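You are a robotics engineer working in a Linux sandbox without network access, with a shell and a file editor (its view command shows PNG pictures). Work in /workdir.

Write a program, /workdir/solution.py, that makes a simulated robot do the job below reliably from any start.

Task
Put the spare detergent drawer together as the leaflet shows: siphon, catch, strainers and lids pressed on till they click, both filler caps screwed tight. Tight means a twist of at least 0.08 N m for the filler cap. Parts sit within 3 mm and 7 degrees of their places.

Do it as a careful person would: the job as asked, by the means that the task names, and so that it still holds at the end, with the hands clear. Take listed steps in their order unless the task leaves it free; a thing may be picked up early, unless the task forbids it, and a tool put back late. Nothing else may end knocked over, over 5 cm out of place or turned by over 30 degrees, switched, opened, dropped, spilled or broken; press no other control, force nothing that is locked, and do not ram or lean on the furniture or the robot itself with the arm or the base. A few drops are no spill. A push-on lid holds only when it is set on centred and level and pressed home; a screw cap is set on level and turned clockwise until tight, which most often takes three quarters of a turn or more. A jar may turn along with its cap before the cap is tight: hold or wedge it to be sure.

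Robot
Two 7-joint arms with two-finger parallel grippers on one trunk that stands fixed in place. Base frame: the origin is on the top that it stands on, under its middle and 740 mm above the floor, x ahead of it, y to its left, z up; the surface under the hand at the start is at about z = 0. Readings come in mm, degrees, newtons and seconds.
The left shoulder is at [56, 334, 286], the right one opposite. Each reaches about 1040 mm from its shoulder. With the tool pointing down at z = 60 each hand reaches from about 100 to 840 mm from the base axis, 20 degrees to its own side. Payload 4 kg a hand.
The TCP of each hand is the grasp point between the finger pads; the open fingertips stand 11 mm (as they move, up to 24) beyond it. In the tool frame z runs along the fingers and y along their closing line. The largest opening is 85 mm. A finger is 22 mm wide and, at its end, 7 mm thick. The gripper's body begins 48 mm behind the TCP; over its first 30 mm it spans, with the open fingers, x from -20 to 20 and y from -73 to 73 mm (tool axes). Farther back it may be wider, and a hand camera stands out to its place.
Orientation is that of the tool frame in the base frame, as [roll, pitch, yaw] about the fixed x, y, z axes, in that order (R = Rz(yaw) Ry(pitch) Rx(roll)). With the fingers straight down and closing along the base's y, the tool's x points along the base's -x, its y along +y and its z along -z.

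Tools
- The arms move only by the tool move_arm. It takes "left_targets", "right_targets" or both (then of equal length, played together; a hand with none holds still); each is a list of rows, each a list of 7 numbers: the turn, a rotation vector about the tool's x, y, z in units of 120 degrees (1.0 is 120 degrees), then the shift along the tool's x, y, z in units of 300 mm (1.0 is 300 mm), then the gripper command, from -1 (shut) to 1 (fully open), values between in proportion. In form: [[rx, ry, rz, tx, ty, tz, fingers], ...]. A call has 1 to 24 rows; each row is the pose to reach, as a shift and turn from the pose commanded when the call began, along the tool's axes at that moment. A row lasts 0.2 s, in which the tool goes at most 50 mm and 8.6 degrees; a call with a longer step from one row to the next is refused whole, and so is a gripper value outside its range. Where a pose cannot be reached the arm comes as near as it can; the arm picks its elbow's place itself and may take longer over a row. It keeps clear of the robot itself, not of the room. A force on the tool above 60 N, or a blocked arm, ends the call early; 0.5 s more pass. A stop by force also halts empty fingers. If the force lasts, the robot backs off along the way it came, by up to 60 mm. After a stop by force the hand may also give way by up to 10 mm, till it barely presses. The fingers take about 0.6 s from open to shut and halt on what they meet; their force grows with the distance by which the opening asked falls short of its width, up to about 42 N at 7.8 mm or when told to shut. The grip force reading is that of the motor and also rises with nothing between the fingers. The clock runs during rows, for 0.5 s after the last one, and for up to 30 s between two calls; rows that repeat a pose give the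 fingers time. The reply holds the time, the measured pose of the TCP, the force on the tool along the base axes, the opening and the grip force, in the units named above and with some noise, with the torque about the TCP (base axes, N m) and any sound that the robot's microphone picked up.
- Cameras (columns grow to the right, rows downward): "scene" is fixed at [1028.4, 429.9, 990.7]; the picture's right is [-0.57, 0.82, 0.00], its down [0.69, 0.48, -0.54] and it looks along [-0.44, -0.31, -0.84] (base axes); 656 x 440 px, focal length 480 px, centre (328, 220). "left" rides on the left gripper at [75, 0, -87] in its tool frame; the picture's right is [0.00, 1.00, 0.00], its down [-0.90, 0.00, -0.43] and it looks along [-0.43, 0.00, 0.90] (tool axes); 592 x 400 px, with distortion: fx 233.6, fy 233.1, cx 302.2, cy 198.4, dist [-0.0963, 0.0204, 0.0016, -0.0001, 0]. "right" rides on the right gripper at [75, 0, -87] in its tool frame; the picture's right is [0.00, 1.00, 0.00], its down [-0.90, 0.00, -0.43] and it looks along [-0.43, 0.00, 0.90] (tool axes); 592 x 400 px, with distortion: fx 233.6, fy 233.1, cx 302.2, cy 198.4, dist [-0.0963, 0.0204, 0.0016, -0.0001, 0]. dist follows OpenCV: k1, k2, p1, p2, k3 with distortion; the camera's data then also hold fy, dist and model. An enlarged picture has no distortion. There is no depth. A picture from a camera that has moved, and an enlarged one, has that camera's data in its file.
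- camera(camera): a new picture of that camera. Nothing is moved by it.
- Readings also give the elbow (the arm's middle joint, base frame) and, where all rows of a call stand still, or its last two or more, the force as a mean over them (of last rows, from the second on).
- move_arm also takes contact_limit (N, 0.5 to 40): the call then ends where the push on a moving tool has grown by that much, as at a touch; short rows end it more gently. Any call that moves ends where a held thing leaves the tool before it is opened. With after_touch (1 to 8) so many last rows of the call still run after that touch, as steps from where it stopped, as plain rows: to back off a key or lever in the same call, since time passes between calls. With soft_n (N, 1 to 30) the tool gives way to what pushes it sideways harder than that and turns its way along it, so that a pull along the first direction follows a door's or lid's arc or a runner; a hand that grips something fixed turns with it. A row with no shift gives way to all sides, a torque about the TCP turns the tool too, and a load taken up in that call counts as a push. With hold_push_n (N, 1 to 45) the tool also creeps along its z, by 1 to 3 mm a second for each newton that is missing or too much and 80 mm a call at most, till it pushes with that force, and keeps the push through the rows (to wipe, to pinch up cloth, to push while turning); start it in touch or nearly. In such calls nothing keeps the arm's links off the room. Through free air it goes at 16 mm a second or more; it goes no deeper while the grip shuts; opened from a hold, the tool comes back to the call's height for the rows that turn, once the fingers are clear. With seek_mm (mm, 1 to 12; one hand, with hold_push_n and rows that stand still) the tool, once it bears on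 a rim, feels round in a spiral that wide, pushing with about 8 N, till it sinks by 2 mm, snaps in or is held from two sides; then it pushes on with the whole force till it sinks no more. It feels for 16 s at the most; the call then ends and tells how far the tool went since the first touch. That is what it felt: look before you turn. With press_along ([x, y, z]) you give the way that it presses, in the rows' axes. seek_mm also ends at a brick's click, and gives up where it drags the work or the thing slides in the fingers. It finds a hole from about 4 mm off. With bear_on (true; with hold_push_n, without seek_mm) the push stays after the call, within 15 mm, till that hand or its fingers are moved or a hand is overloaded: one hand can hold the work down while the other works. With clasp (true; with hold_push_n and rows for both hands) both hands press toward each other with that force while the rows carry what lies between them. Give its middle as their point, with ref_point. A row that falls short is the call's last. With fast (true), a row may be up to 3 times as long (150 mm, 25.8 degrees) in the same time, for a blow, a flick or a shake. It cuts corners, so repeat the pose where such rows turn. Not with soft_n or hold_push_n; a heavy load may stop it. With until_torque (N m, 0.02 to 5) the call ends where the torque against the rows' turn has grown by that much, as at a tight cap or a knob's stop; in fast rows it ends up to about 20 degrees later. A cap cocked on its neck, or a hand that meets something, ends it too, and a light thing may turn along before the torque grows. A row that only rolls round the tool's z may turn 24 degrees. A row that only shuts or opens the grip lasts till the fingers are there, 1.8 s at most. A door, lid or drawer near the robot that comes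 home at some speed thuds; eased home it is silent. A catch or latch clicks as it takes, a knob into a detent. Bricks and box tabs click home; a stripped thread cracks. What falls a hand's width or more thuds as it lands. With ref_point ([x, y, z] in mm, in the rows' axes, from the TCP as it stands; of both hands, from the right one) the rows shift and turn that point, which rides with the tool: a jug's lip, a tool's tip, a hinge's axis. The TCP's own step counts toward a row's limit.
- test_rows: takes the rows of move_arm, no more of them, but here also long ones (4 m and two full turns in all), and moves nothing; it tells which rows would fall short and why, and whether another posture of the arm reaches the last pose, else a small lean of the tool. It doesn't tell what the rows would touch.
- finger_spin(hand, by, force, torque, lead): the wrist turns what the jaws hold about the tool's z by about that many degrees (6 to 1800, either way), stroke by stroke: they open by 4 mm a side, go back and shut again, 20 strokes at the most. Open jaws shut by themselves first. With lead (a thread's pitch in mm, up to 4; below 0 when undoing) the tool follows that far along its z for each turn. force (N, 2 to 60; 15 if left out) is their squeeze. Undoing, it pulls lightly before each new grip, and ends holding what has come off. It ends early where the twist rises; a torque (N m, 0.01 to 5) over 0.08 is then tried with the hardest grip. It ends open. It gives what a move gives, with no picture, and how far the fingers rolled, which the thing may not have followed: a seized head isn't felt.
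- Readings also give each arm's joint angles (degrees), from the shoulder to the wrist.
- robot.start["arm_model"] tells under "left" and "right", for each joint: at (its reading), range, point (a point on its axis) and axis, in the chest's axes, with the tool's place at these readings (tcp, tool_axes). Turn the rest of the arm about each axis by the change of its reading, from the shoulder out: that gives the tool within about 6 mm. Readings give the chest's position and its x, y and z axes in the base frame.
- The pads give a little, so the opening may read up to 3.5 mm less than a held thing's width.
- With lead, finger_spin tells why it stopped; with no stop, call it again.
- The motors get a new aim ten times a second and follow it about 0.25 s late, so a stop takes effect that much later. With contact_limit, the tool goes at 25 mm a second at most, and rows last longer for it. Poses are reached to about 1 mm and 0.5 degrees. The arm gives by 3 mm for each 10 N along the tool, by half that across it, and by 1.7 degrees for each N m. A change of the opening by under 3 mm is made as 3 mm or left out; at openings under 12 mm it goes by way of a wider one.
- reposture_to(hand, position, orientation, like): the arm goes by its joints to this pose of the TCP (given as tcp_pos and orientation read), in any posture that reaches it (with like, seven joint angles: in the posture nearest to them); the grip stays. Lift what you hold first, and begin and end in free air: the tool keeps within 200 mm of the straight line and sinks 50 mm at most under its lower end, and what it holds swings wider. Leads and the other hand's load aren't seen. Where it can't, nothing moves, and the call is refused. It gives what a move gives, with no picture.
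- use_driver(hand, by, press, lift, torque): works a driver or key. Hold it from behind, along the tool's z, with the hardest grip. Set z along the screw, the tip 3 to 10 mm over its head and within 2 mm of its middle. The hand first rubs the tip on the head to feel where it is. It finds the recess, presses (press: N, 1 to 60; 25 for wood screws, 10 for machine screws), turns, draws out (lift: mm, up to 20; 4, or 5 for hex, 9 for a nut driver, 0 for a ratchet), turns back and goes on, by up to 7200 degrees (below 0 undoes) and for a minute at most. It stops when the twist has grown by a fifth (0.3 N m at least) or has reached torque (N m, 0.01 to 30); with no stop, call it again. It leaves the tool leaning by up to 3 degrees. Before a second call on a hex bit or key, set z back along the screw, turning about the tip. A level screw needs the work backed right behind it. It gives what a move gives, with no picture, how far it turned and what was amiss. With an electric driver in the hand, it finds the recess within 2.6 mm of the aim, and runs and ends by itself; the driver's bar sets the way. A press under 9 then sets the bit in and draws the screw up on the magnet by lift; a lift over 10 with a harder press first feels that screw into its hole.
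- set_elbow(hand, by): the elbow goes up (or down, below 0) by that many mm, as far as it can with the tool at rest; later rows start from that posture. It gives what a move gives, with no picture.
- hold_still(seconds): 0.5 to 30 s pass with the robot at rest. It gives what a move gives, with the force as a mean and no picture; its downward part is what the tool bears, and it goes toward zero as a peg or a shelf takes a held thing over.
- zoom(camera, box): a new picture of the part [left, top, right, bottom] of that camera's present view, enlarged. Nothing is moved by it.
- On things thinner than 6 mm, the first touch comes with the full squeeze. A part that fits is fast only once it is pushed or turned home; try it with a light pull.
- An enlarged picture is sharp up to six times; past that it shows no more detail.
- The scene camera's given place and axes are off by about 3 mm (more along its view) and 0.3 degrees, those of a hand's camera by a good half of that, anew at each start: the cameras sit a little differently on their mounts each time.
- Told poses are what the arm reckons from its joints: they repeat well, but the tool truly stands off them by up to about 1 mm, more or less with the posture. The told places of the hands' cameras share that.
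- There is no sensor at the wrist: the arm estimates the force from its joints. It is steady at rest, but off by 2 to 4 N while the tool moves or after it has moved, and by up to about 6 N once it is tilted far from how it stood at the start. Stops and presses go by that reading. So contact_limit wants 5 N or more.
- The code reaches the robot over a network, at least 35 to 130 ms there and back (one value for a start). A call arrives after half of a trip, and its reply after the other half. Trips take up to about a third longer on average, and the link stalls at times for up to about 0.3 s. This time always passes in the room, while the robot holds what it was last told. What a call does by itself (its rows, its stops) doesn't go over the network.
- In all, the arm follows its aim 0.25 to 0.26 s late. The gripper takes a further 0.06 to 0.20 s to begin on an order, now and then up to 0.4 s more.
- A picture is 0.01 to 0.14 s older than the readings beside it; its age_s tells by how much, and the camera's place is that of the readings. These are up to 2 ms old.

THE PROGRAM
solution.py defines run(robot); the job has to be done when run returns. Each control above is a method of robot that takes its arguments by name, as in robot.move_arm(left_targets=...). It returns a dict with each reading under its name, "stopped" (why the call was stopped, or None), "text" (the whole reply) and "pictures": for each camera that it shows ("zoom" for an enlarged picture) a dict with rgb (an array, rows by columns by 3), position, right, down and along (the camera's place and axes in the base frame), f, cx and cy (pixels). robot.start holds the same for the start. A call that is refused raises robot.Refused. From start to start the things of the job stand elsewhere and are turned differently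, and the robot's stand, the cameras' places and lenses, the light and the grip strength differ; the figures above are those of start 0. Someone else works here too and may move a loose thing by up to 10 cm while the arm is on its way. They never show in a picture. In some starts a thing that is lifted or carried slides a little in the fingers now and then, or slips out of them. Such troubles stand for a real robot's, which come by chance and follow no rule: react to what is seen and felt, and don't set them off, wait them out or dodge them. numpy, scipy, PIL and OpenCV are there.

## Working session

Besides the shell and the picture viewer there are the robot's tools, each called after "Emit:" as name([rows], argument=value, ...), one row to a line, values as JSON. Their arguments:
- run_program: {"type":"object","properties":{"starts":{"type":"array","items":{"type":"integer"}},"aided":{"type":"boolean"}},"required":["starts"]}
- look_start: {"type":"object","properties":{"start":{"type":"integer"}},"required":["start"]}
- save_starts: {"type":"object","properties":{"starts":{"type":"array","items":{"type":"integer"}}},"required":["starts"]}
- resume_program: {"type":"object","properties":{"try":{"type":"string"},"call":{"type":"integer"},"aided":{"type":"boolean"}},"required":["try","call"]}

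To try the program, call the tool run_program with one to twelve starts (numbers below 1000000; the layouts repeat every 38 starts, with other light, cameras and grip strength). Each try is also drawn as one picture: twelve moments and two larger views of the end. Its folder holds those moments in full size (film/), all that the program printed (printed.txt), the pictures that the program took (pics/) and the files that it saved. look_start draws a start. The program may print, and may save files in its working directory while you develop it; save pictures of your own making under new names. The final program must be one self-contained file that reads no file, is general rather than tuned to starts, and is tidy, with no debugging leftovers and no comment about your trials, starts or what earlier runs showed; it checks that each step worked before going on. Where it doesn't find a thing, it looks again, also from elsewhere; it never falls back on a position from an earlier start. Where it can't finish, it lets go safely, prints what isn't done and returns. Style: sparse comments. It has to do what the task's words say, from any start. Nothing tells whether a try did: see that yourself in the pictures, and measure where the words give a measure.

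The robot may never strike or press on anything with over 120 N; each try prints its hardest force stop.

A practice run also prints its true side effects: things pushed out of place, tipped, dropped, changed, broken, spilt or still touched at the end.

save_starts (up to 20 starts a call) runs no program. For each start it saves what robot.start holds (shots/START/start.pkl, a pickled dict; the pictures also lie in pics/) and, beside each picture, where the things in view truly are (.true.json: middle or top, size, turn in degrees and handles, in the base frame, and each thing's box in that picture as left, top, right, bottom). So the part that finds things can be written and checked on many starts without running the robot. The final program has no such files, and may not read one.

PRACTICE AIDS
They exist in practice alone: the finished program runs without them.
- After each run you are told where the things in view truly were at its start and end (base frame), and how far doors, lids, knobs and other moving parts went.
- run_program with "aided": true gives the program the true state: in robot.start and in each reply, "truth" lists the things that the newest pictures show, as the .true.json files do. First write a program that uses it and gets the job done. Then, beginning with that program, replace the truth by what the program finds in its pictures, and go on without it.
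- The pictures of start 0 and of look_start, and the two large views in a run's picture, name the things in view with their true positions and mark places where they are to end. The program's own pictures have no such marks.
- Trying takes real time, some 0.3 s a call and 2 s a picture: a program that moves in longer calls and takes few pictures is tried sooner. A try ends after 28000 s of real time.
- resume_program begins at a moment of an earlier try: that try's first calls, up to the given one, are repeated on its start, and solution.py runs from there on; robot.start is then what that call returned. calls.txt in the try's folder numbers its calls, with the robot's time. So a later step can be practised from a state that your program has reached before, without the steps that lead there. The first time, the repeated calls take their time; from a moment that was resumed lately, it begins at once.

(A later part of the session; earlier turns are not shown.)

View /workdir/v/a.png

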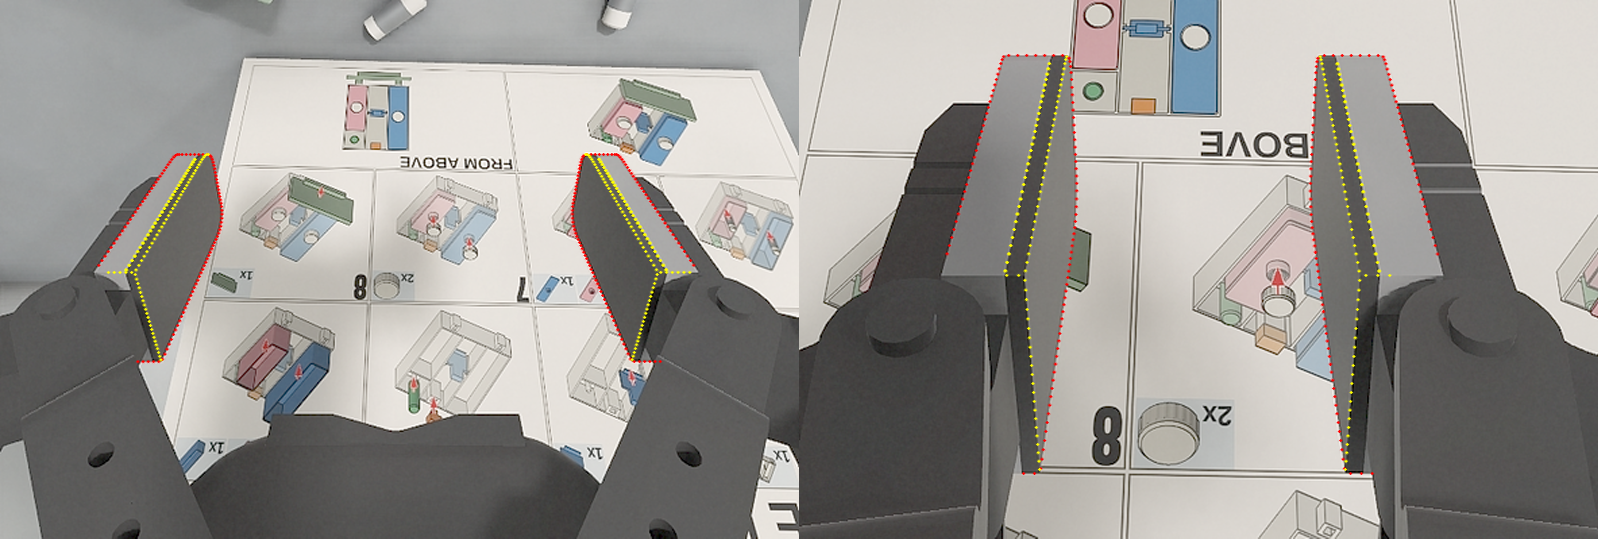

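```bash
cd /workdir && export OPENBLAS_NUM_THREADS=1; python3 - <<'EOF'
import re
s=open('src/b_parts.py').read()
a=s.index('def holds('); b=s.index('def chroma(')
s=s[:a]+'''def pad_shape(opening):
    """The two finger pads, to find the camera's place by."""
    tip, bend = fingertip(opening), np.radians(np.linspace(0, 90, 5))
    outline = np.r_[np.c_[6.2 + 4.7 * np.cos(bend), tip - 4.7 + 4.7 * np.sin(bend)], [[10.9, tip - 37.2]]]
    pads = [Solid([(u * x, s * (opening / 2 + y), z) for x, z in outline for u in (1, -1) for y in (0, 6.6)])
            for s in (1, -1)]
    seams = [(np.array([(10.9, s * (opening / 2 + 1.5), tip - z) for z in (4.7, 37.2)]), X) for s in (1, -1)]
    return Shape(pads, seams, 1)


def holds(shape, zone, across, up, floors, places=(0,), cost=0.0, steepest=60, spins=(0,)):
    """Grasps that close across a zone, leaning from the up direction, the pads' lowest corner on a floor."""
    low, high = np.array([(-s / 2, s / 2) if np.isscalar(s) else s for s in zone], float).T
    side, middle, width = np.cross(up, across), (low + high) / 2, (high - low) @ np.abs(across)
    grid = np.array(list(itertools.product(*(np.arange(a, b + 0.1) if not n else [(a + b) / 2]
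                                             for a, b, n in zip(low, high, across)))))
    offsets = np.array([0, -2, 2, -4, 4, -6, 6, -8, 8, -10, 10])
    for place, floor, angle, way in itertools.product(places, floors, range(-steepest, steepest + 1, 15), (1, -1)):
        ahead = turn(across, angle) @ -up
        R = np.c_[np.cross(way * across, ahead), way * across, ahead]
        tips = middle + (place + offsets[:, None]) * side + (floor + 11 * abs(ahead @ side) - middle @ up) * up
        tools = np.array([pose(R, tip - fingertip(width) * ahead) for tip in tips])
        costs = np.where(gripper_boxes(width + 2).at(tools).gap(shape.boxes) > 0, 0.04 * np.abs(offsets), np.inf)
        for k, tip in enumerate(tips):
            pad = (grid - tip) @ R
            pad = pad[(np.abs(pad[:, 0]) < 9.6) & (pad[:, 2] < -1) & (pad[:, 2] > -36)]
            span = np.linalg.norm(np.ptp(pad, axis=0)) if len(pad) else 0
            costs[k] += 30 / span if span > 5 else np.inf
        if np.isfinite(costs.min()):
            for spin_ in spins:
                yield pose(turn(Z, spin_)) @ tools[costs.argmin()], width, cost + costs.min() + 0.02 * abs(place)


'''+s[b:]
s=s.replace('''        return Grasps(row for row in itertools.chain(*self.offered)
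                      if gripper_boxes(row[1] + 2).at(row[0]).gap(self.shape.boxes)[0] > 0)''','''        return Grasps(row for zone in self.zones for row in holds(self.shape, *zone))''')
s=s.replace("self.offered = grasps","self.zones = zones").replace("downs=(-Z,), grasps=(), coloured","downs=(-Z,), zones=(), coloured")
s=s.replace("for thick, short, margin in ((7.5, 0, 0.8), (13.5, 6.5, 0.8))]","for thick, short, margin in ((7, 0, 0.8), (13.5, 6.5, 0.8))]")
a=s.index('    return Kind(Shape(solids, marks), white)'); b=s.index('def leaflet_kind')
s=s[:a]+'''    return Kind(Shape(solids, marks), white, zones=[
        ((40, (-100, -97), (5, 45)), Y, Z, (22,), (0,), 2, 30),
        *((((x - 1.5, x + 1.5), (-80, 30), (5, 45)), X, Z, (22,), (-50, 50), 0, 30) for x in (29, -29))])


def flap_kind():
    shape = Shape([block(38, 22, (0, 4), 1), block(54, 4, (0.5, 40), 0.5), block(24, 12, (40, 64), 1.5)], step=2)
    faces, sides = (22, 12, (41, 63)), (24, 10, (41, 63))
    return Kind(shape, blue, 2, (-Z, (0, -12, 1)), [(faces, Y, Z, (44,)), (sides, X, Z, (44,), (0,), 0.3),
                                                    (sides, X, Y, (-4.5,), (0,), 0.5)])


def catch_kind():
    shape = Shape([block(26, 18, (0, 16), 3), peg(12, 8, 1, -16)], step=1.5)
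    long_way, short_way, wide, thin = (26, 12, (3, 13)), (20, 18, (3, 13)), (12, 8, (-14, 0)), (12, 8, (-16, 0))
    return Kind(shape, orange, 2, (-Y, -X, Z, (0, -3, -1), (-7, 0, -3)), [
        (long_way, X, Z, (1.8,)), (short_way, Y, Z, (1.8,), (0,), 0.3),
        (long_way, X, Y, (-7.5,)), ((8, 8, (-16, 16)), Z, Y, (-7.5,), (0,), 2),
        (short_way, Y, X, (-9,)), (long_way, X, -Z, (-14,)),
        ((12, 8, (-20, -3)), X, Y, (-7.5,), (2,), 0.5, 30), (thin, Y, X, (-9,), (-6,), 1, 0), (wide, X, -Z, (3,), (0,), 0, 0)])


def tube_kind(diameter, length, tint, bands=()):
    profile = [(diameter, 0), (diameter, length - 2), (diameter - 4, length)]
    marks = [(circle(diameter, z), None) for z in bands] + [(circle(diameter / 2 + 1, 0), -Z)]
    ends = Shape([lathe([profile[0], (diameter, bands[0])]), lathe([(diameter, bands[1])] + profile[1:])]) if bands else None
    line, table = (diameter, 0, (0, length - 2)), 1.5 - diameter / 2
    return Kind(Shape([lathe(profile)], marks, 1.5), tint, 24, (-Y, -Z, Z), [
        (line, X, Z, (length - 17, length - 23), (0,), 0, 30), (line, X, -Z, (-17,), (0,), 0, 30),
        (line, X, Y, (table,), (8 - length / 2, 0, length / 2 - 9)),
        ((12, 12, (0, length)), Z, Y, (table,), (0,), 2)], ends)


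def tank_kind(length, tint):
    solids = [block(48, length - 2, (0, 3)), lathe([(8, 2), (8, 15.5), (6, 16.5)])]
    for s in (1, -1):
        solids += [block((25 * s, 22 * s), length - 2, (0, 60), 1.2),
                   block(48, (s * length / 2, s * (length / 2 - 3)), (0, 60), 1.2)]
    sides, places = (50, 110, (0, 60)), (0, -length / 5, length / 5)
    return Kind(Shape(solids), tint, 2, (-Z, -X, Z), [
        (sides, X, Z, (44,), places, 0, 45), (sides, X, -Z, (-18,), places, 0, 30),
        (((22, 25), 110, (0, 60)), Z, X, (8,), places, 1, 30)])


def lid_kind(length, tint):
    plug = np.vstack([oblong(43, length - 7, 6), oblong(43, length - 7, 2), oblong(39, length - 7, 0)])
    shape = Shape([block(50, length, (5, 9.6), 1), Solid(plug), lathe([(24, 6), (24, 21.3), (22, 22.3)])],
                  [(circle(18, 22.3), Z)])
    neck, plate, places = (0, 24, (10, 21)), (50, 130, (6, 9)), (0, -45, 45)
    return Kind(shape, tint, 2, (-Z, Z, (-6, 0, 7)), [
        (neck, Y, Z, (11,), (0,), 0, 45), (neck, Y, Z, (11,), (0,), 0.7, 45, (45, 90, 135)),
        (plate, X, Z, (1.5,), places, 3), (plate, X, -Z, (-15,), places, 1, 30)])


def cap_kind():
    shape, line = Shape([lathe([(34, 0), (34, 14), (30.4, 16)])], [(circle(25.5, 0), -Z)], 2), (34, 0, (0, 14))
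    return Kind(shape, white, 24, (-Z, Z, -Y), [(line, X, Z, (1.8,)), (line, X, -Z, (-14.2,)), (line, X, Y, (-9,))])


def front_kind():
    solids = [block(180, (-12, 0), (0, 74), 2), block(112, (-26, -9), (0, 12), 2)]
    for x in (55, -55):
        solids += [block((x - 8, x + 8), (-2, 14), (39, 46), 0.8), peg(8, 8, 41, 18.3, (x, 9.3))]
    edges = (120, (-10, -2), (0, 74))
    return Kind(Shape(solids), pale_green, 1, (-Z, (0, -62, 14), Y), [
        ((130, (-12, 0), (20, 72)), Y, Z, (48,), (0, -30, 30)),
        (edges, Z, Y, (-11,), (0, -28, 28), 2, 30), (edges, Z, -Y, (-4,), (0, -28, 28), 2, 30)])


'''+s[b:]
s=s.replace('''    long_way, short_way, wide, thin = (26, 12, (3, 13)), (20, 18, (3, 13)), (12, 8, (-14, 0)), (12, 8, (-16, 0))''','''    long_way, short_way, stem = (26, 12, (3, 13)), (20, 18, (3, 13)), (12, 8, (-15, -3))''')
s=s.replace('''        ((12, 8, (-20, -3)), X, Y, (-7.5,), (2,), 0.5, 30), (thin, Y, X, (-9,), (-6,), 1, 0), (wide, X, -Z, (3,), (0,), 0, 0)])''','''        (stem, X, Y, (-7.5,), (4.5,), 0.5, 30), (stem, Y, X, (-9,), (-4.5,), 1, 0), (stem, X, -Z, (3,), (0,), 0, 0)])''')
open('src/b_parts.py','w').write(s)

s=open('src/f_plan.py').read()
a=s.index('        self.floor_plan = np.empty'); b=s.index('    def tall(self)')
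s=s[:a]+'''        self.floor_plan = np.empty((0, 2))
        for hand in hands:
            self.widen(hand.arm.shoulder[None], 110)
            self.widen(hand.body(hand.q).poses[0, :, :3, 3], 75)

    def widen(self, points, radius):
        """Walls lie outside the convex outline of all that stands in the room."""
        discs = (points[:, None, :2] + circle(2 * radius, 0, sides=12)[:, :2]).reshape(-1, 2)
        hull = ConvexHull(np.r_[self.floor_plan, discs])
        self.floor_plan = hull.points[hull.vertices]
        self.outward, self.extent = np.c_[hull.equations[:, :2], np.zeros(len(hull.equations))], -hull.equations[:, 2]

    def wall_gap(self, boxes, bold=True):
        """The gap to that outline; if bold, it lies farther out on the side from which the leaflet is read."""
        leeway = 130 * (1 - self.outward @ self.leaflet.T[:3, 1]) if bold and self.leaflet.known else 0
        return (self.extent + leeway - boxes.beyond(self.outward)).min(1)

'''+s[b:]
s=s.replace('''            room = np.minimum(arm.room(q), np.minimum(q[:, 3], np.abs(q[:, 5])) - 10)
            cost += np.where(room < 6, np.inf, 0.004 * np.maximum(24 - room, 0) ** 2)''','''            room = np.minimum(arm.room(q), np.minimum(q[:, 3], np.abs(q[:, 5])) - 6)
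            cost += np.where(room < 4, np.inf, 0.004 * np.maximum(22 - room, 0) ** 2)''')
s=s.replace('''                cost[live] += np.where(gap < 0, np.inf, 0.03 * (20 - gap))''','''                cost[live] += np.where(gap < 0, np.inf, 0.03 * (20 - gap))
                cost[live] -= 0.03 * np.minimum(self.wall_gap(links, False), 0)''')
open('src/f_plan.py','w').write(s)
EOF
cat > t8.py <<'EOF'
exec(open('dev/setup.py').read())
if len(sys.argv)==1:
    H,room,leaflet,tray,parts=setup(0); t0=time.time()
    print({p.name:len(p.kind.grasps.poses) for p in parts+[tray]},time.time()-t0)
    g=parts[1].kind.grasps
    for T,w,c in zip(g.poses,g.widths,g.costs):
        if w<=12 and T[:3,1].sum()>0: print(w,T[:3,2],apply(T,[0,0,fingertip(w)]),round(c,1))
for i in map(int,sys.argv[1:]):
    H,room,leaflet,tray,parts=setup(i)
    out=[]; t0=time.time()
    tilt=lambda T:int(round(np.degrees(np.arccos(min(1,-T[2,2])))))
    for p in parts:
        if not p.known: out.append('?'); p.put(p.home,p.parent); continue
        s=''
        try:
            for k in range(4):
                leg=Planner(room,p).next_leg(); h=leg.take.hand; g=leg.take.grasps.poses[leg.index]
                s+=h.name[0].upper()+str(tilt(p.T@leg.take.turn[leg.index]@g))
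                if leg.meeting: s+='h'+str(tilt(p.home@leg.meeting.grasp)); break
                if leg.target is not None: s+='r'+str(tilt(leg.target@leg.give.turn[leg.index]@g))+','; p.put(leg.target); continue
                s+='>'+str(tilt(p.home@g)); break
            s+=f'({leg.cost:.0f})'
        except Trouble as e: s+='!!'+str(e)[:9]
        out.append(s); p.put(p.home,p.parent)
    print(i,' '.join(out),f'{time.time()-t0:.0f}s',flush=True)
EOF
python3 t8.py; (python3 t8.py 0 2 4 9 11 12 13 15 > /tmp/a.txt & python3 t8.py 19 21 22 26 28 29 30 34 > /tmp/b.txt; wait); cat /tmp/a.txt /tmp/b.txt | sort -n
```

```text
{'powder flap': 54, 'release catch': 122, 'siphon cap': 98, 'detergent tank': 102, 'softener tank': 102, 'strainer of the detergent tank': 102, 'strainer of the softener tank': 102, 'detergent lid': 136, 'softener lid': 136, 'filler cap of the detergent lid': 54, 'filler cap of the softener lid': 54, 'drawer front': 82, 'tray': 50} 1.222076416015625
12.0 [ 0.   -0.87  0.5 ] [  0.   -2.  -11.5] 2.8
12.0 [ 0.   -0.97  0.26] [  0.    -4.65 -11.5 ] 2.7
12.0 [ 0. -1.  0.] [  0.   -7.5 -13.5] 2.8
12.0 [ 0.   -0.97 -0.26] [  0.    -4.65 -17.5 ] 2.9
12.0 [ 0.   -0.87 -0.5 ] [  0.   -2.  -21.5] 3.2
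8.0 [-1.  0.  0.] [ -9.    0.  -13.5] 2.9
12.0 [0. 0. 1.] [ 0.  0. -3.] 2.3
0 R45>45(10) L15h0(18) R0h0(14) L0>0(4) R0>0(4) L0h0(14) L0h0(14) R30>30(12) R0>0(7) R0>0(6) L0>0(7) R15>15(4) 10s
2 L0>0(3) L60>30(11) L15r0,L0h0(14) R0>0(4) L0>0(4) L0h0(15) L15h0(15) R0>0(7) R15>15(11) L0>0(6) L0>0(8) R0>0(4) 25s
4 L0>0(3) R15h15(17) R0h0(14) R15>15(7) R15>15(7) R0h15(17) ? L15>15(11) R15>15(11) !!there is  R0r0,L0>0(6) R0>0(4) 11s
9 R0>0(3) R15h0(16) R45h0(25) L0>0(4) L0>0(4) L0h0(14) R0h0(14) R0>0(7) L0>0(8) L0>0(6) R0>0(7) R0>0(3) 10s
11 L0>0(3) R15h15(17) R0h0(14) L0>0(4) R15>15(7) R0h0(14) R15h0(15) L0>0(8) R30>30(13) L0>0(6) R0r0,L0>0(6) L15>15(6) 12s
12 L0>0(4) L30h0(16) L0h0(14) R0>0(4) R0>0(4) R0h0(14) L15h0(14) L0>0(7) L0>0(7) L0>0(8) L0>0(6) R0>0(3) 11s
13 L15>15(6) L15r15,R60>30(10) R15h0(14) L15>15(6) R0>0(4) L15h15(17) L15h0(16) L15>15(11) R0>0(7) L0>0(8) R15r15,R0>0(6) R15>15(7) 19s
15 L15>15(6) L0h0(16) R15h0(14) L15>15(6) R0>0(4) L0h15(16) L30h0(17) L15>15(11) R0>0(7) L0>0(8) R0>0(6) !!there is  9s
19 L15>15(6) L15h0(16) R15h15(17) L0>0(4) R30>30(9) R0h0(14) R0h15(16) L0>0(7) R15>15(11) L0>0(6) !!there is  !!there is  11s
21 L0>0(3) L45>45(11) R0h0(15) R0>0(4) L0>0(5) L0h0(14) R0h0(14) R0>0(7) L0>0(7) R0>0(6) L15r15,L0>0(6) L0>0(3) 13s
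22 L0>0(3) L45>45(11) L15h0(15) R0>0(4) R0>0(4) R0h0(14) R0h0(14) R0>0(7) L0>0(7) R0>0(6) L30r30,L0>0(6) R0>0(3) 13s
26 L0>0(3) R45>45(10) L15h0(14) R0>0(4) R0>0(4) L15h0(16) R0h0(14) R0>0(7) L0>0(7) L0>0(7) R15r15,R0>0(6) R0>0(3) 12s
28 L0>0(4) L15h0(16) R0h15(16) L0>0(4) R15>15(6) L0h15(18) R0h15(16) L0>0(7) R15>15(11) L0>0(6) !!there is  L30>30(7) 9s
29 L15>15(6) L0h0(16) R15h0(14) L15>15(6) R0>0(4) L0h0(14) ? L15>15(13) L0>0(9) R15r15,R0>0(6) R0>0(8) R0>0(4) 10s
30 R15>15(5) R15h0(16) R0h0(14) R0>0(4) L0>0(4) R15h0(14) R45r45,R0>0(4) R0>0(7) R0>0(7) L0>0(6) L15r15,L0>0(6) R0>0(3) 34s
34 L45>45(9) R0h0(16) R0h0(14) R0>0(4) L0>0(4) L15h0(15) R30h0(15) L0>0(8) L0>0(7) L0>0(6) L15r15,R0>0(6) R0>0(3) 12s
```

```bash
cd /workdir && export OPENBLAS_NUM_THREADS=1; python3 - <<'EOF'
s=open('src/b_parts.py').read()
a=s.index('def finger_spans('); b=s.index('def pad_shape(')
s=s[:a]+'''def pad_spans(opening, play=0.0):
    tip = fingertip(opening)
    return [(22, (s * opening / 2, s * (opening / 2 + play + thick)), (tip - 38, tip - short))
            for s in (1, -1) for thick, short in ((7, 0), (13.5, 6.5))]


@functools.cache
def finger_shape(opening):
    """What the gripper hides from a camera."""
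    tip, y = fingertip(opening), opening / 2
    outline = [(y, tip - 36), (y + 15, tip - 36), (y + 35, tip - 44), (min(y, 8), -58), (73, -70), (73, -97), (8, -97)]
    links = [Solid([(x, s * y, z) for x in (-19, 19) for y, z in outline]) for s in (1, -1)]
    return Shape([block(*span) for span in pad_spans(opening)] + links + [block(46, 70, (-100, -47))], step=20)


@functools.cache
def gripper_boxes(opening, play=PLAY):
    """The room that the gripper needs while it opens from a hold, with a safety margin."""
    tip, wide = fingertip(opening), opening + 2 * play
    spans = pad_spans(opening, play) + [
        (31, wide + 30, (tip - 44, tip - 36)), (36, wide + 66, (tip - 56, tip - 43)),
        (40, min(146, wide + 90), (tip - 72, tip - 56)), (40, 146, (-97, tip - 72)), (76, 84, (-185, -78)),
        ((37, 99), 30, (-125, -81)), ((-57, -30), 36, (-119, -80)), ((33, 80), 92, (-162, -141))]
    return Boxes(*zip(*(block(*span).box for span in spans)), [0.8] * 4 + [1.5, 2, 3, 4, 3, 5, 4, 5])


'''+s[b:]
open('src/b_parts.py','w').write(s)
EOF
cat > src/h_job.py <<'EOF'


# ---------------------------------------------------------------- the job

def levelled(T):
    return pose(turn(Z, np.degrees(np.arctan2(T[1, 0], T[0, 0]))), np.r_[T[:2, 3], 0])


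def offset_between(shape, A, B):
    """How far (mm, degrees) a shape is moved between two poses."""
    return np.linalg.norm(apply(A, shape.middle) - apply(B, shape.middle)), angle_between(A, B)


class Job:
    def __init__(self, robot):
        self.robot = robot
        self.hands = left, right = Hand(robot, 'left'), Hand(robot, 'right')
        left.other, right.other = right, left
        self.leaflet, self.tray, self.parts = the_things()
        self.things = [self.tray] + self.parts
        self.room = Room(self.hands, self.leaflet, self.things)

    # ---- moving

    def rise(self, hand, height=TRAVEL):
        lift = height - lowest(hand.boxes().at(hand.T))[0]
        if lift > 2:
            hand.move(shifted(hand.aim, lift * Z))

    def travel(self, hand, T, q, then=None):
        """Go through free air to a tool pose; the other arm makes way for it and for the pose that follows."""
        q = hand.arm.follow(q, T, 6)[0]
        if np.abs(q - hand.q).max() < 6 and hand.is_at(T, 25):
            return hand.move(T)
        body = hand.body(q if then is None else np.r_[q, hand.arm.follow(q, then, 6)[0]])
        meeting = hand.other.load is not None
        way = self.room.route(hand, q[0]) if meeting or body.gap(self.room.other_arm(hand, 25)).min() > 15 else None
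        if way is None and not meeting:
            body = hand.body(np.linspace(hand.q, q[0], 4)[1:] if then is None
                             else np.r_[np.linspace(hand.q, q[0], 4)[1:], hand.arm.follow(q, then, 6)[0]])
            self.make_way(hand.other, body.flat())
            way = self.room.route(hand, q[0])
        if way is None:
            raise Trouble(f'the {hand.name} hand has no free way')
        for posture in way:
            hand.swing(posture)

    def make_way(self, hand, avoid):
        for refuge in self.room.refuges(hand, avoid)[:5]:
            way = self.room.route(hand, refuge)
            if way is not None:
                for posture in way:
                    hand.swing(posture)
                return

    # ---- measuring

    def around(self, thing, margin):
        return apply(thing.T, thing.shape.middle + CORNERS * ((thing.shape.high - thing.shape.low) / 2 + margin))

    def measure(self, thing, views, prior, start=None, **options):
        """Fit a thing's shape to some views, the other known things being in the way."""
        start = thing.T if start is None else start
        others = [(t.shape, t.T) for t in self.things + [self.leaflet] if t.known and t is not thing]
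        found = fit(thing.shape, start, views, prior, thing.kind.tint, others, **options)
        if thing.kind.turns > 2:
            middle = apply(found.T, thing.shape.middle)
            R = aligned(start[:3, 2], found.T[:3, 2]) @ start[:3, :3]
            found.T = pose(R, middle - R @ thing.shape.middle)
        return found

    def calibrate(self, hand):
        """Find how the camera sits on its mount from where it sees the open finger pads."""
        pads = pad_shape(85)
        views = [hand.look(apply(hand.T, solid.points * (1.3, 1, 1) + 3 * s * Y))
                 for solid, s in zip(pads.solids, (1, -1))]
        links = Shape([block(30, (44 * s, 63 * s), (-50, -28)) for s in (1, -1)], step=20)
        for view in views:
            view.blockers = [(links, hand.T)]
        found = fit(pads, hand.T, views, spread(1.5, 0.1))
        if found.score > 0.6:
            hand.mount = inverse(views[0].told) @ hand.T @ inverse(found.T) @ views[0].T
        return found.score > 0.6

    def check_load(self, hand):
        """See how the held part sits in the fingers."""
        part = hand.load
        views = [hand.look(self.around(part, 8))]
        tight = self.measure(part, views, spread((1.2, 0.4, 1.0), (0.7, 2, 0.7), hand.T[:3, :3]))
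        loose = tight if tight.score > 0.8 else self.measure(part, views, spread((4, 1, 4), (3, 10, 3), hand.T[:3, :3]))
        best = loose if loose.score > tight.score + 0.04 else tight
        if best.score < 0.4:
            raise Trouble(f'the {part.name} does not sit in the fingers as it should')
        part.put(best.T, hand)

    def check_tray(self, hand, near):
        views = [hand.look(near + CORNERS * (size, size, 10)) for size in (100, 40)]
        for shift, swing in ((1.5, 0.7), (8, 5)):
            found = self.measure(self.tray, views, spread((shift, shift, 0.7), (0.15, 0.15, swing)), levelled(self.tray.T))
            if found.score > 0.55:
                return self.tray.put(found.T)
        raise Trouble('the tray is not where it was')

    # ---- handling

    def close_on(self, hand, part, width):
        hand.grip(0)
        if not width - 4 < hand.opening < width + 2.5:
            raise Trouble(f'the fingers closed to {hand.opening:.0f} mm on the {part.name}')
        part.put(part.T, hand)
        hand.load = part

    def let_go(self, hand, base=None):
        part, hand.load = hand.load, None
        if part.base is hand:
            part.put(part.T, base)
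        hand.grip(hand.opening + 2 * PLAY)

    def take(self, part, leg):
        take, i = leg.take, leg.index
        hand, grasp, width = take.hand, take.turn[i] @ take.grasps.poses[i], take.grasps.widths[i]
        planned = part.T
        self.travel(hand, shifted(planned @ grasp, take.rise[i] * Z), take.q[i], planned @ grasp)
        hand.grip(width + 2 * PLAY)
        found = self.measure(part, [hand.look(self.around(part, 15))], spread((4, 4, 0.5), (0.3, 0.3, 4)))
        if found.score < 0.5:
            raise Trouble(f'the {part.name} is not where it was')
        part.put(found.T)
        tool = part.T @ grasp
        hand.move(shifted(tool, take.rise[i] * Z))
        hand.move(shifted(tool, 30 * Z))
        hand.move(tool, contact_limit=12)
        self.close_on(hand, part, width)
        self.rise(hand)
        self.check_load(hand)

    def hand_over(self, part, meeting):
        first, second = part.base, part.base.other
        back = pose(p=-70 * Z)
        self.travel(first, meeting.giving, meeting.first)
        self.check_load(first)
        self.travel(second, part.T @ meeting.grasp @ back, meeting.second)
        second.grip(meeting.width + 2 * PLAY)
        for distance in (70, 28):
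            if distance < 70:
                second.move(part.T @ meeting.grasp @ pose(p=-distance * Z))
            found = self.measure(part, [second.look(self.around(part, 8))], spread(1.2, 0.7))
            if found.score < 0.4:
                raise Trouble(f'the {second.name} hand does not see the {part.name}')
            part.put(found.T, first)
        second.move(part.T @ meeting.grasp, contact_limit=10)
        self.close_on(second, part, meeting.width)
        self.let_go(first)
        first.move(first.aim @ back)
        self.check_load(second)

    def set_down(self, part, leg):
        hand, give = part.base, leg.give
        tool = leg.target @ give.turn[0] @ inverse(part.local)
        self.travel(hand, shifted(tool, give.rise[0] * Z), give.q[0], tool)
        self.check_load(hand)
        tool = leg.target @ give.turn[0] @ inverse(part.local)
        hand.move(shifted(tool, 12 * Z))
        hand.feel(shifted(tool, -0.5 * Z), contact_limit=6)
        self.let_go(hand)
        part.put(leg.target)
        self.rise(hand)

    def insert(self, part, give):
        hand = part.base

        def tool(height):
            return shifted(part.home @ give.turn[0], height * Z) @ inverse(part.local)

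        self.travel(hand, tool(give.rise[0]), give.q[0], tool(0))
        low = max(part.entry, part.parent.shape.high[2] - part.seat[2, 3]) + 8
        for height in (give.rise[0], low):
            if height == low:
                hand.move(tool(height))
            self.check_load(hand)
            self.check_tray(hand, part.home[:3, 3] + part.entry * Z)
        hand.move(tool(low - 2))
        reply = hand.feel(tool(-1), contact_limit=8)
        self.report(hand, part, 'down', reply)
        if part.joint == 'click':
            for force in (20, 45):
                reply = hand.feel(hand.aim, stay=7, hold_push_n=force, press_along=(-hand.T[2, :3]).tolist())
                self.report(hand, part, f'press {force}', reply)
        if part.joint == 'screw':
            reply = hand.call('finger_spin', hand=hand.name, by=720, torque=0.15, lead=3)
            self.report(hand, part, 'spin', reply)
            hand.set_fingers(hand.opening)
        self.let_go(hand, part.parent)
        self.rise(hand, 130)
        self.check_tray(hand, part.home[:3, 3] + part.entry * Z)
        found = self.measure(part, [hand.look(self.around(part, 10))], spread((0.7, 0.7, 2), 1))
        part.put(found.T, part.parent)
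        part.fast = True

    def bring(self, part):
        while not part.fast:
            leg = Planner(self.room, part).next_leg()
            if part.base not in self.hands:
                self.take(part, leg)
            elif leg.meeting:
                self.hand_over(part, leg.meeting)
            elif leg.target is not None:
                self.set_down(part, leg)
            else:
                self.insert(part, leg.give)
EOF
python3 - <<'EOF'
s=open('/workdir/src/a_geometry.py').read()
s=s.replace("PLAY = 4.0","CORNERS = np.array(list(itertools.product((-1.0, 1.0), repeat=3)))\nPLAY = 4.0")
s=s.replace('''    def beyond(self''','''    def flat(self):
        count = self.poses.size // (16 * len(self.half))
        return Boxes(self.poses.reshape(-1, 4, 4), np.tile(self.half, (count, 1)), np.tile(self.margin, count))

    def beyond(self''')
open('/workdir/src/a_geometry.py','w').write(s)
EOF
cat > dev/spy.py <<'EOF'
import time,pickle,os,traceback
np.set_printoptions(precision=1,suppress=True,linewidth=170)
_LOG=open('log.txt','w'); _N=[0]; _T=[0.]; _TRUTH={}
def log(*a): print(f'{_T[0]:6.1f}',*a,file=_LOG,flush=True)
def _draw(view,items,others=()):
    im=(255*(np.clip(view.rgb,0,255)/255)**.7).astype(np.uint8)[:,:,::-1].copy()
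    for shape,T in items:
        at,al,out,ln,rim=shape.edges_from(apply(inverse(T),view.eye)); at=apply(T,at)
        if not len(at): continue
        s=view.sees(at,others); px=view.project(at[s])[0]
        for (u,v),r in zip(px,rim[s]): cv2.circle(im,(int(u*16),int(v*16)),12,(0,0,255) if r else (0,255,255),-1,cv2.LINE_AA,4)
    return im
_fit=fit
def fit(shape,start,views,prior,tint=None,others=(),*a,**k):
    F=_fit(shape,start,views,prior,tint,others,*a,**k)
    import sys
    fr=sys._getframe(1); th=fr.f_locals.get('thing'); who=(fr.f_back if fr.f_code.co_name=='measure' else fr).f_code.co_name
    if who in _QUIET: return F
    _N[0]+=1; d=apply(F.T,shape.middle)-apply(start,shape.middle)
    log(f' fit{_N[0]} {who} {th.name[:14] if th else ""} s={F.score:.2f} seen={F.seen:.0f} d={d} r={Rotation.from_matrix(F.T[:3,:3]@start[:3,:3].T).as_rotvec(degrees=True)}')
    cv2.imwrite(f'fit{_N[0]:03d}.jpg',np.hstack([_draw(v,[(shape,F.T)],others)[:399] for v in views[:2]]))
    return F
_QUIET=('identify','<listcomp>','<genexpr>')
_call=Hand.call
def call(self,tool,aim=None,**k):
    r=_call(self,tool,aim,**k); _T[0]=r['time']
    extra={a:b for a,b in r.items() if a not in _KEYS and not a.startswith(('left_','right_'))}
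    if r['stopped'] or extra: log(' ',self.name,tool,'stopped:',r['stopped'],extra)
    for t in r.get('truth',[]): _TRUTH[t['name']]=t
    return r
_KEYS={'stopped','text','time','chest position','chest axes','pictures','truth'}
Hand.call=call
def report(self,hand,part,what,reply):
    log(' ',what,'off',(inverse(part.home)@part.T)[:3,3],'F',hand.force,'M',reply[hand.name+'_moment'],'open',hand.opening)
Job.report=report
def _wrap(name):
    f=getattr(Job,name)
    def g(self,*a,**k):
        log(name,*[x.name for x in a if hasattr(x,'name')],*[f'cost {x.cost:.0f} {x.take.hand.name}' for x in a if isinstance(x,Leg)]); return f(self,*a,**k)
    setattr(Job,name,g)
for _n in('take','hand_over','set_down','insert','make_way','shift_tray','press','screw','search','recover'):
    if hasattr(Job,_n): _wrap(_n)
EOF
cat > dev/e3.py <<'EOF'
def run(robot):
    job=Job(robot); TT=robot.start['truth']
    from_truth(TT,job.leaflet,job.tray,job.parts); room=job.room
    room.widen(np.array([p.middle for p in job.parts if p.known]),130); room.widen(apply(job.leaflet.T,job.leaflet.shape.corners),1)
    for b in TT:
        if b['name'] in('catch block','dish brush'): room.clutter.append(Shape([block(*b['size'])]).boxes.at(pose(turn(Z,b['yaw']),b['centre'])))
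    for h in job.hands:
        v=h.look(); h.balance=100/np.median(v.rgb[:150].reshape(-1,3),0); job.calibrate(h); log(h.balance*100,h.mount[:3,3])
    try:
        for p in job.parts: job.bring(p)
    except Exception: print(traceback.format_exc()[-600:])
    print(time.process_time())
EOF
python3 dev/build.py dev/truth.py dev/spy.py dev/e3.py
```

```text
(no output)
```

Emit:
run_program(starts=[22], aided=true)

```text
start 22: the program ran to its end; ended at 18 s after 16 calls; force stops 0; side effects: dose flap is still touched; picture: runs/011_start22/film.png
truly, at the start (base frame, mm): detergent drawer tray middle [325.0, 0.0, 23.0], turned -90.0 degrees; powder flap middle [567.0, 311.0, 32.0], turned -133.0 degrees; drawer front middle [430.0, -283.0, 37.0], turned 69.0 degrees; detergent tank middle [340.0, 144.0, 30.0], turned -93.0 degrees; softener tank middle [370.0, -137.0, 30.0], turned 100.0 degrees; siphon cap middle [240.0, -363.0, 11.0], turned 154.0 degrees; release catch middle [266.0, 350.0, 9.0], turned 96.0 degrees; strainer middle [481.0, 51.0, 9.0], turned 169.0 degrees; detergent tank lid middle [252.0, 229.0, 11.0], turned 92.0 degrees; filler cap middle [407.0, 264.0, 8.0], turned 31.0 degrees; strainer middle [495.0, -122.0, 9.0], turned -53.0 degrees; softener tank lid middle [202.0, -255.0, 11.0], turned -75.0 degrees; filler cap middle [226.0, -451.0, 8.0], turned -166.0 degrees; catch block middle [428.0, 330.0, 9.0], turned -90.0 degrees; leaflet middle [636.0, -38.0, 133.0], turned -91.0 degrees; dish brush middle [648.0, 530.0, 20.0], turned -82.0 degrees
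truly, at the end (base frame, mm): detergent drawer tray middle [325.0, 0.0, 23.0], turned -90.0 degrees; powder flap middle [566.0, 311.0, 132.0], turned -133.0 degrees; drawer front middle [430.0, -283.0, 37.0], turned 69.0 degrees; detergent tank middle [340.0, 144.0, 30.0], turned -93.0 degrees; softener tank middle [370.0, -137.0, 30.0], turned 100.0 degrees; siphon cap middle [240.0, -363.0, 11.0], turned 154.0 degrees; release catch middle [266.0, 350.0, 9.0], turned 96.0 degrees; strainer middle [481.0, 51.0, 9.0], turned 169.0 degrees; detergent tank lid middle [252.0, 229.0, 11.0], turned 92.0 degrees; filler cap middle [407.0, 264.0, 8.0], turned 31.0 degrees; strainer middle [495.0, -122.0, 9.0], turned -53.0 degrees; softener tank lid middle [202.0, -255.0, 11.0], turned -75.0 degrees; filler cap middle [226.0, -451.0, 8.0], turned -166.0 degrees; catch block middle [428.0, 330.0, 9.0], turned -90.0 degrees; dish brush middle [648.0, 530.0, 20.0], turned -82.0 degrees; leaflet middle [636.0, -38.0, 133.0], turned -91.0 degrees
run
    for p in job.parts: job.bring(p)
                        ~~~~~~~~~^^^
  File "solution.py", line 1360, in bring
    leg = Planner(self.room, part).next_leg()
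  File "solution.py", line 1058, in next_leg
    takes = self.in_hand(part.base) if part.base in self.room.hands else self.at_rest(part.T)
            ~~~~~~~~~~~~^^^^^^^^^^^
  File "solution.py", line 1053, in in_hand
    grasps = Grasps([(inverse(self.part.local), int(round(hand.opening)), 0.0)])
                                                    ~~~~~^^^^^^^^^^^^^^
TypeError: type numpy.ndarray doesn't define __round__ method

1.918881129
```

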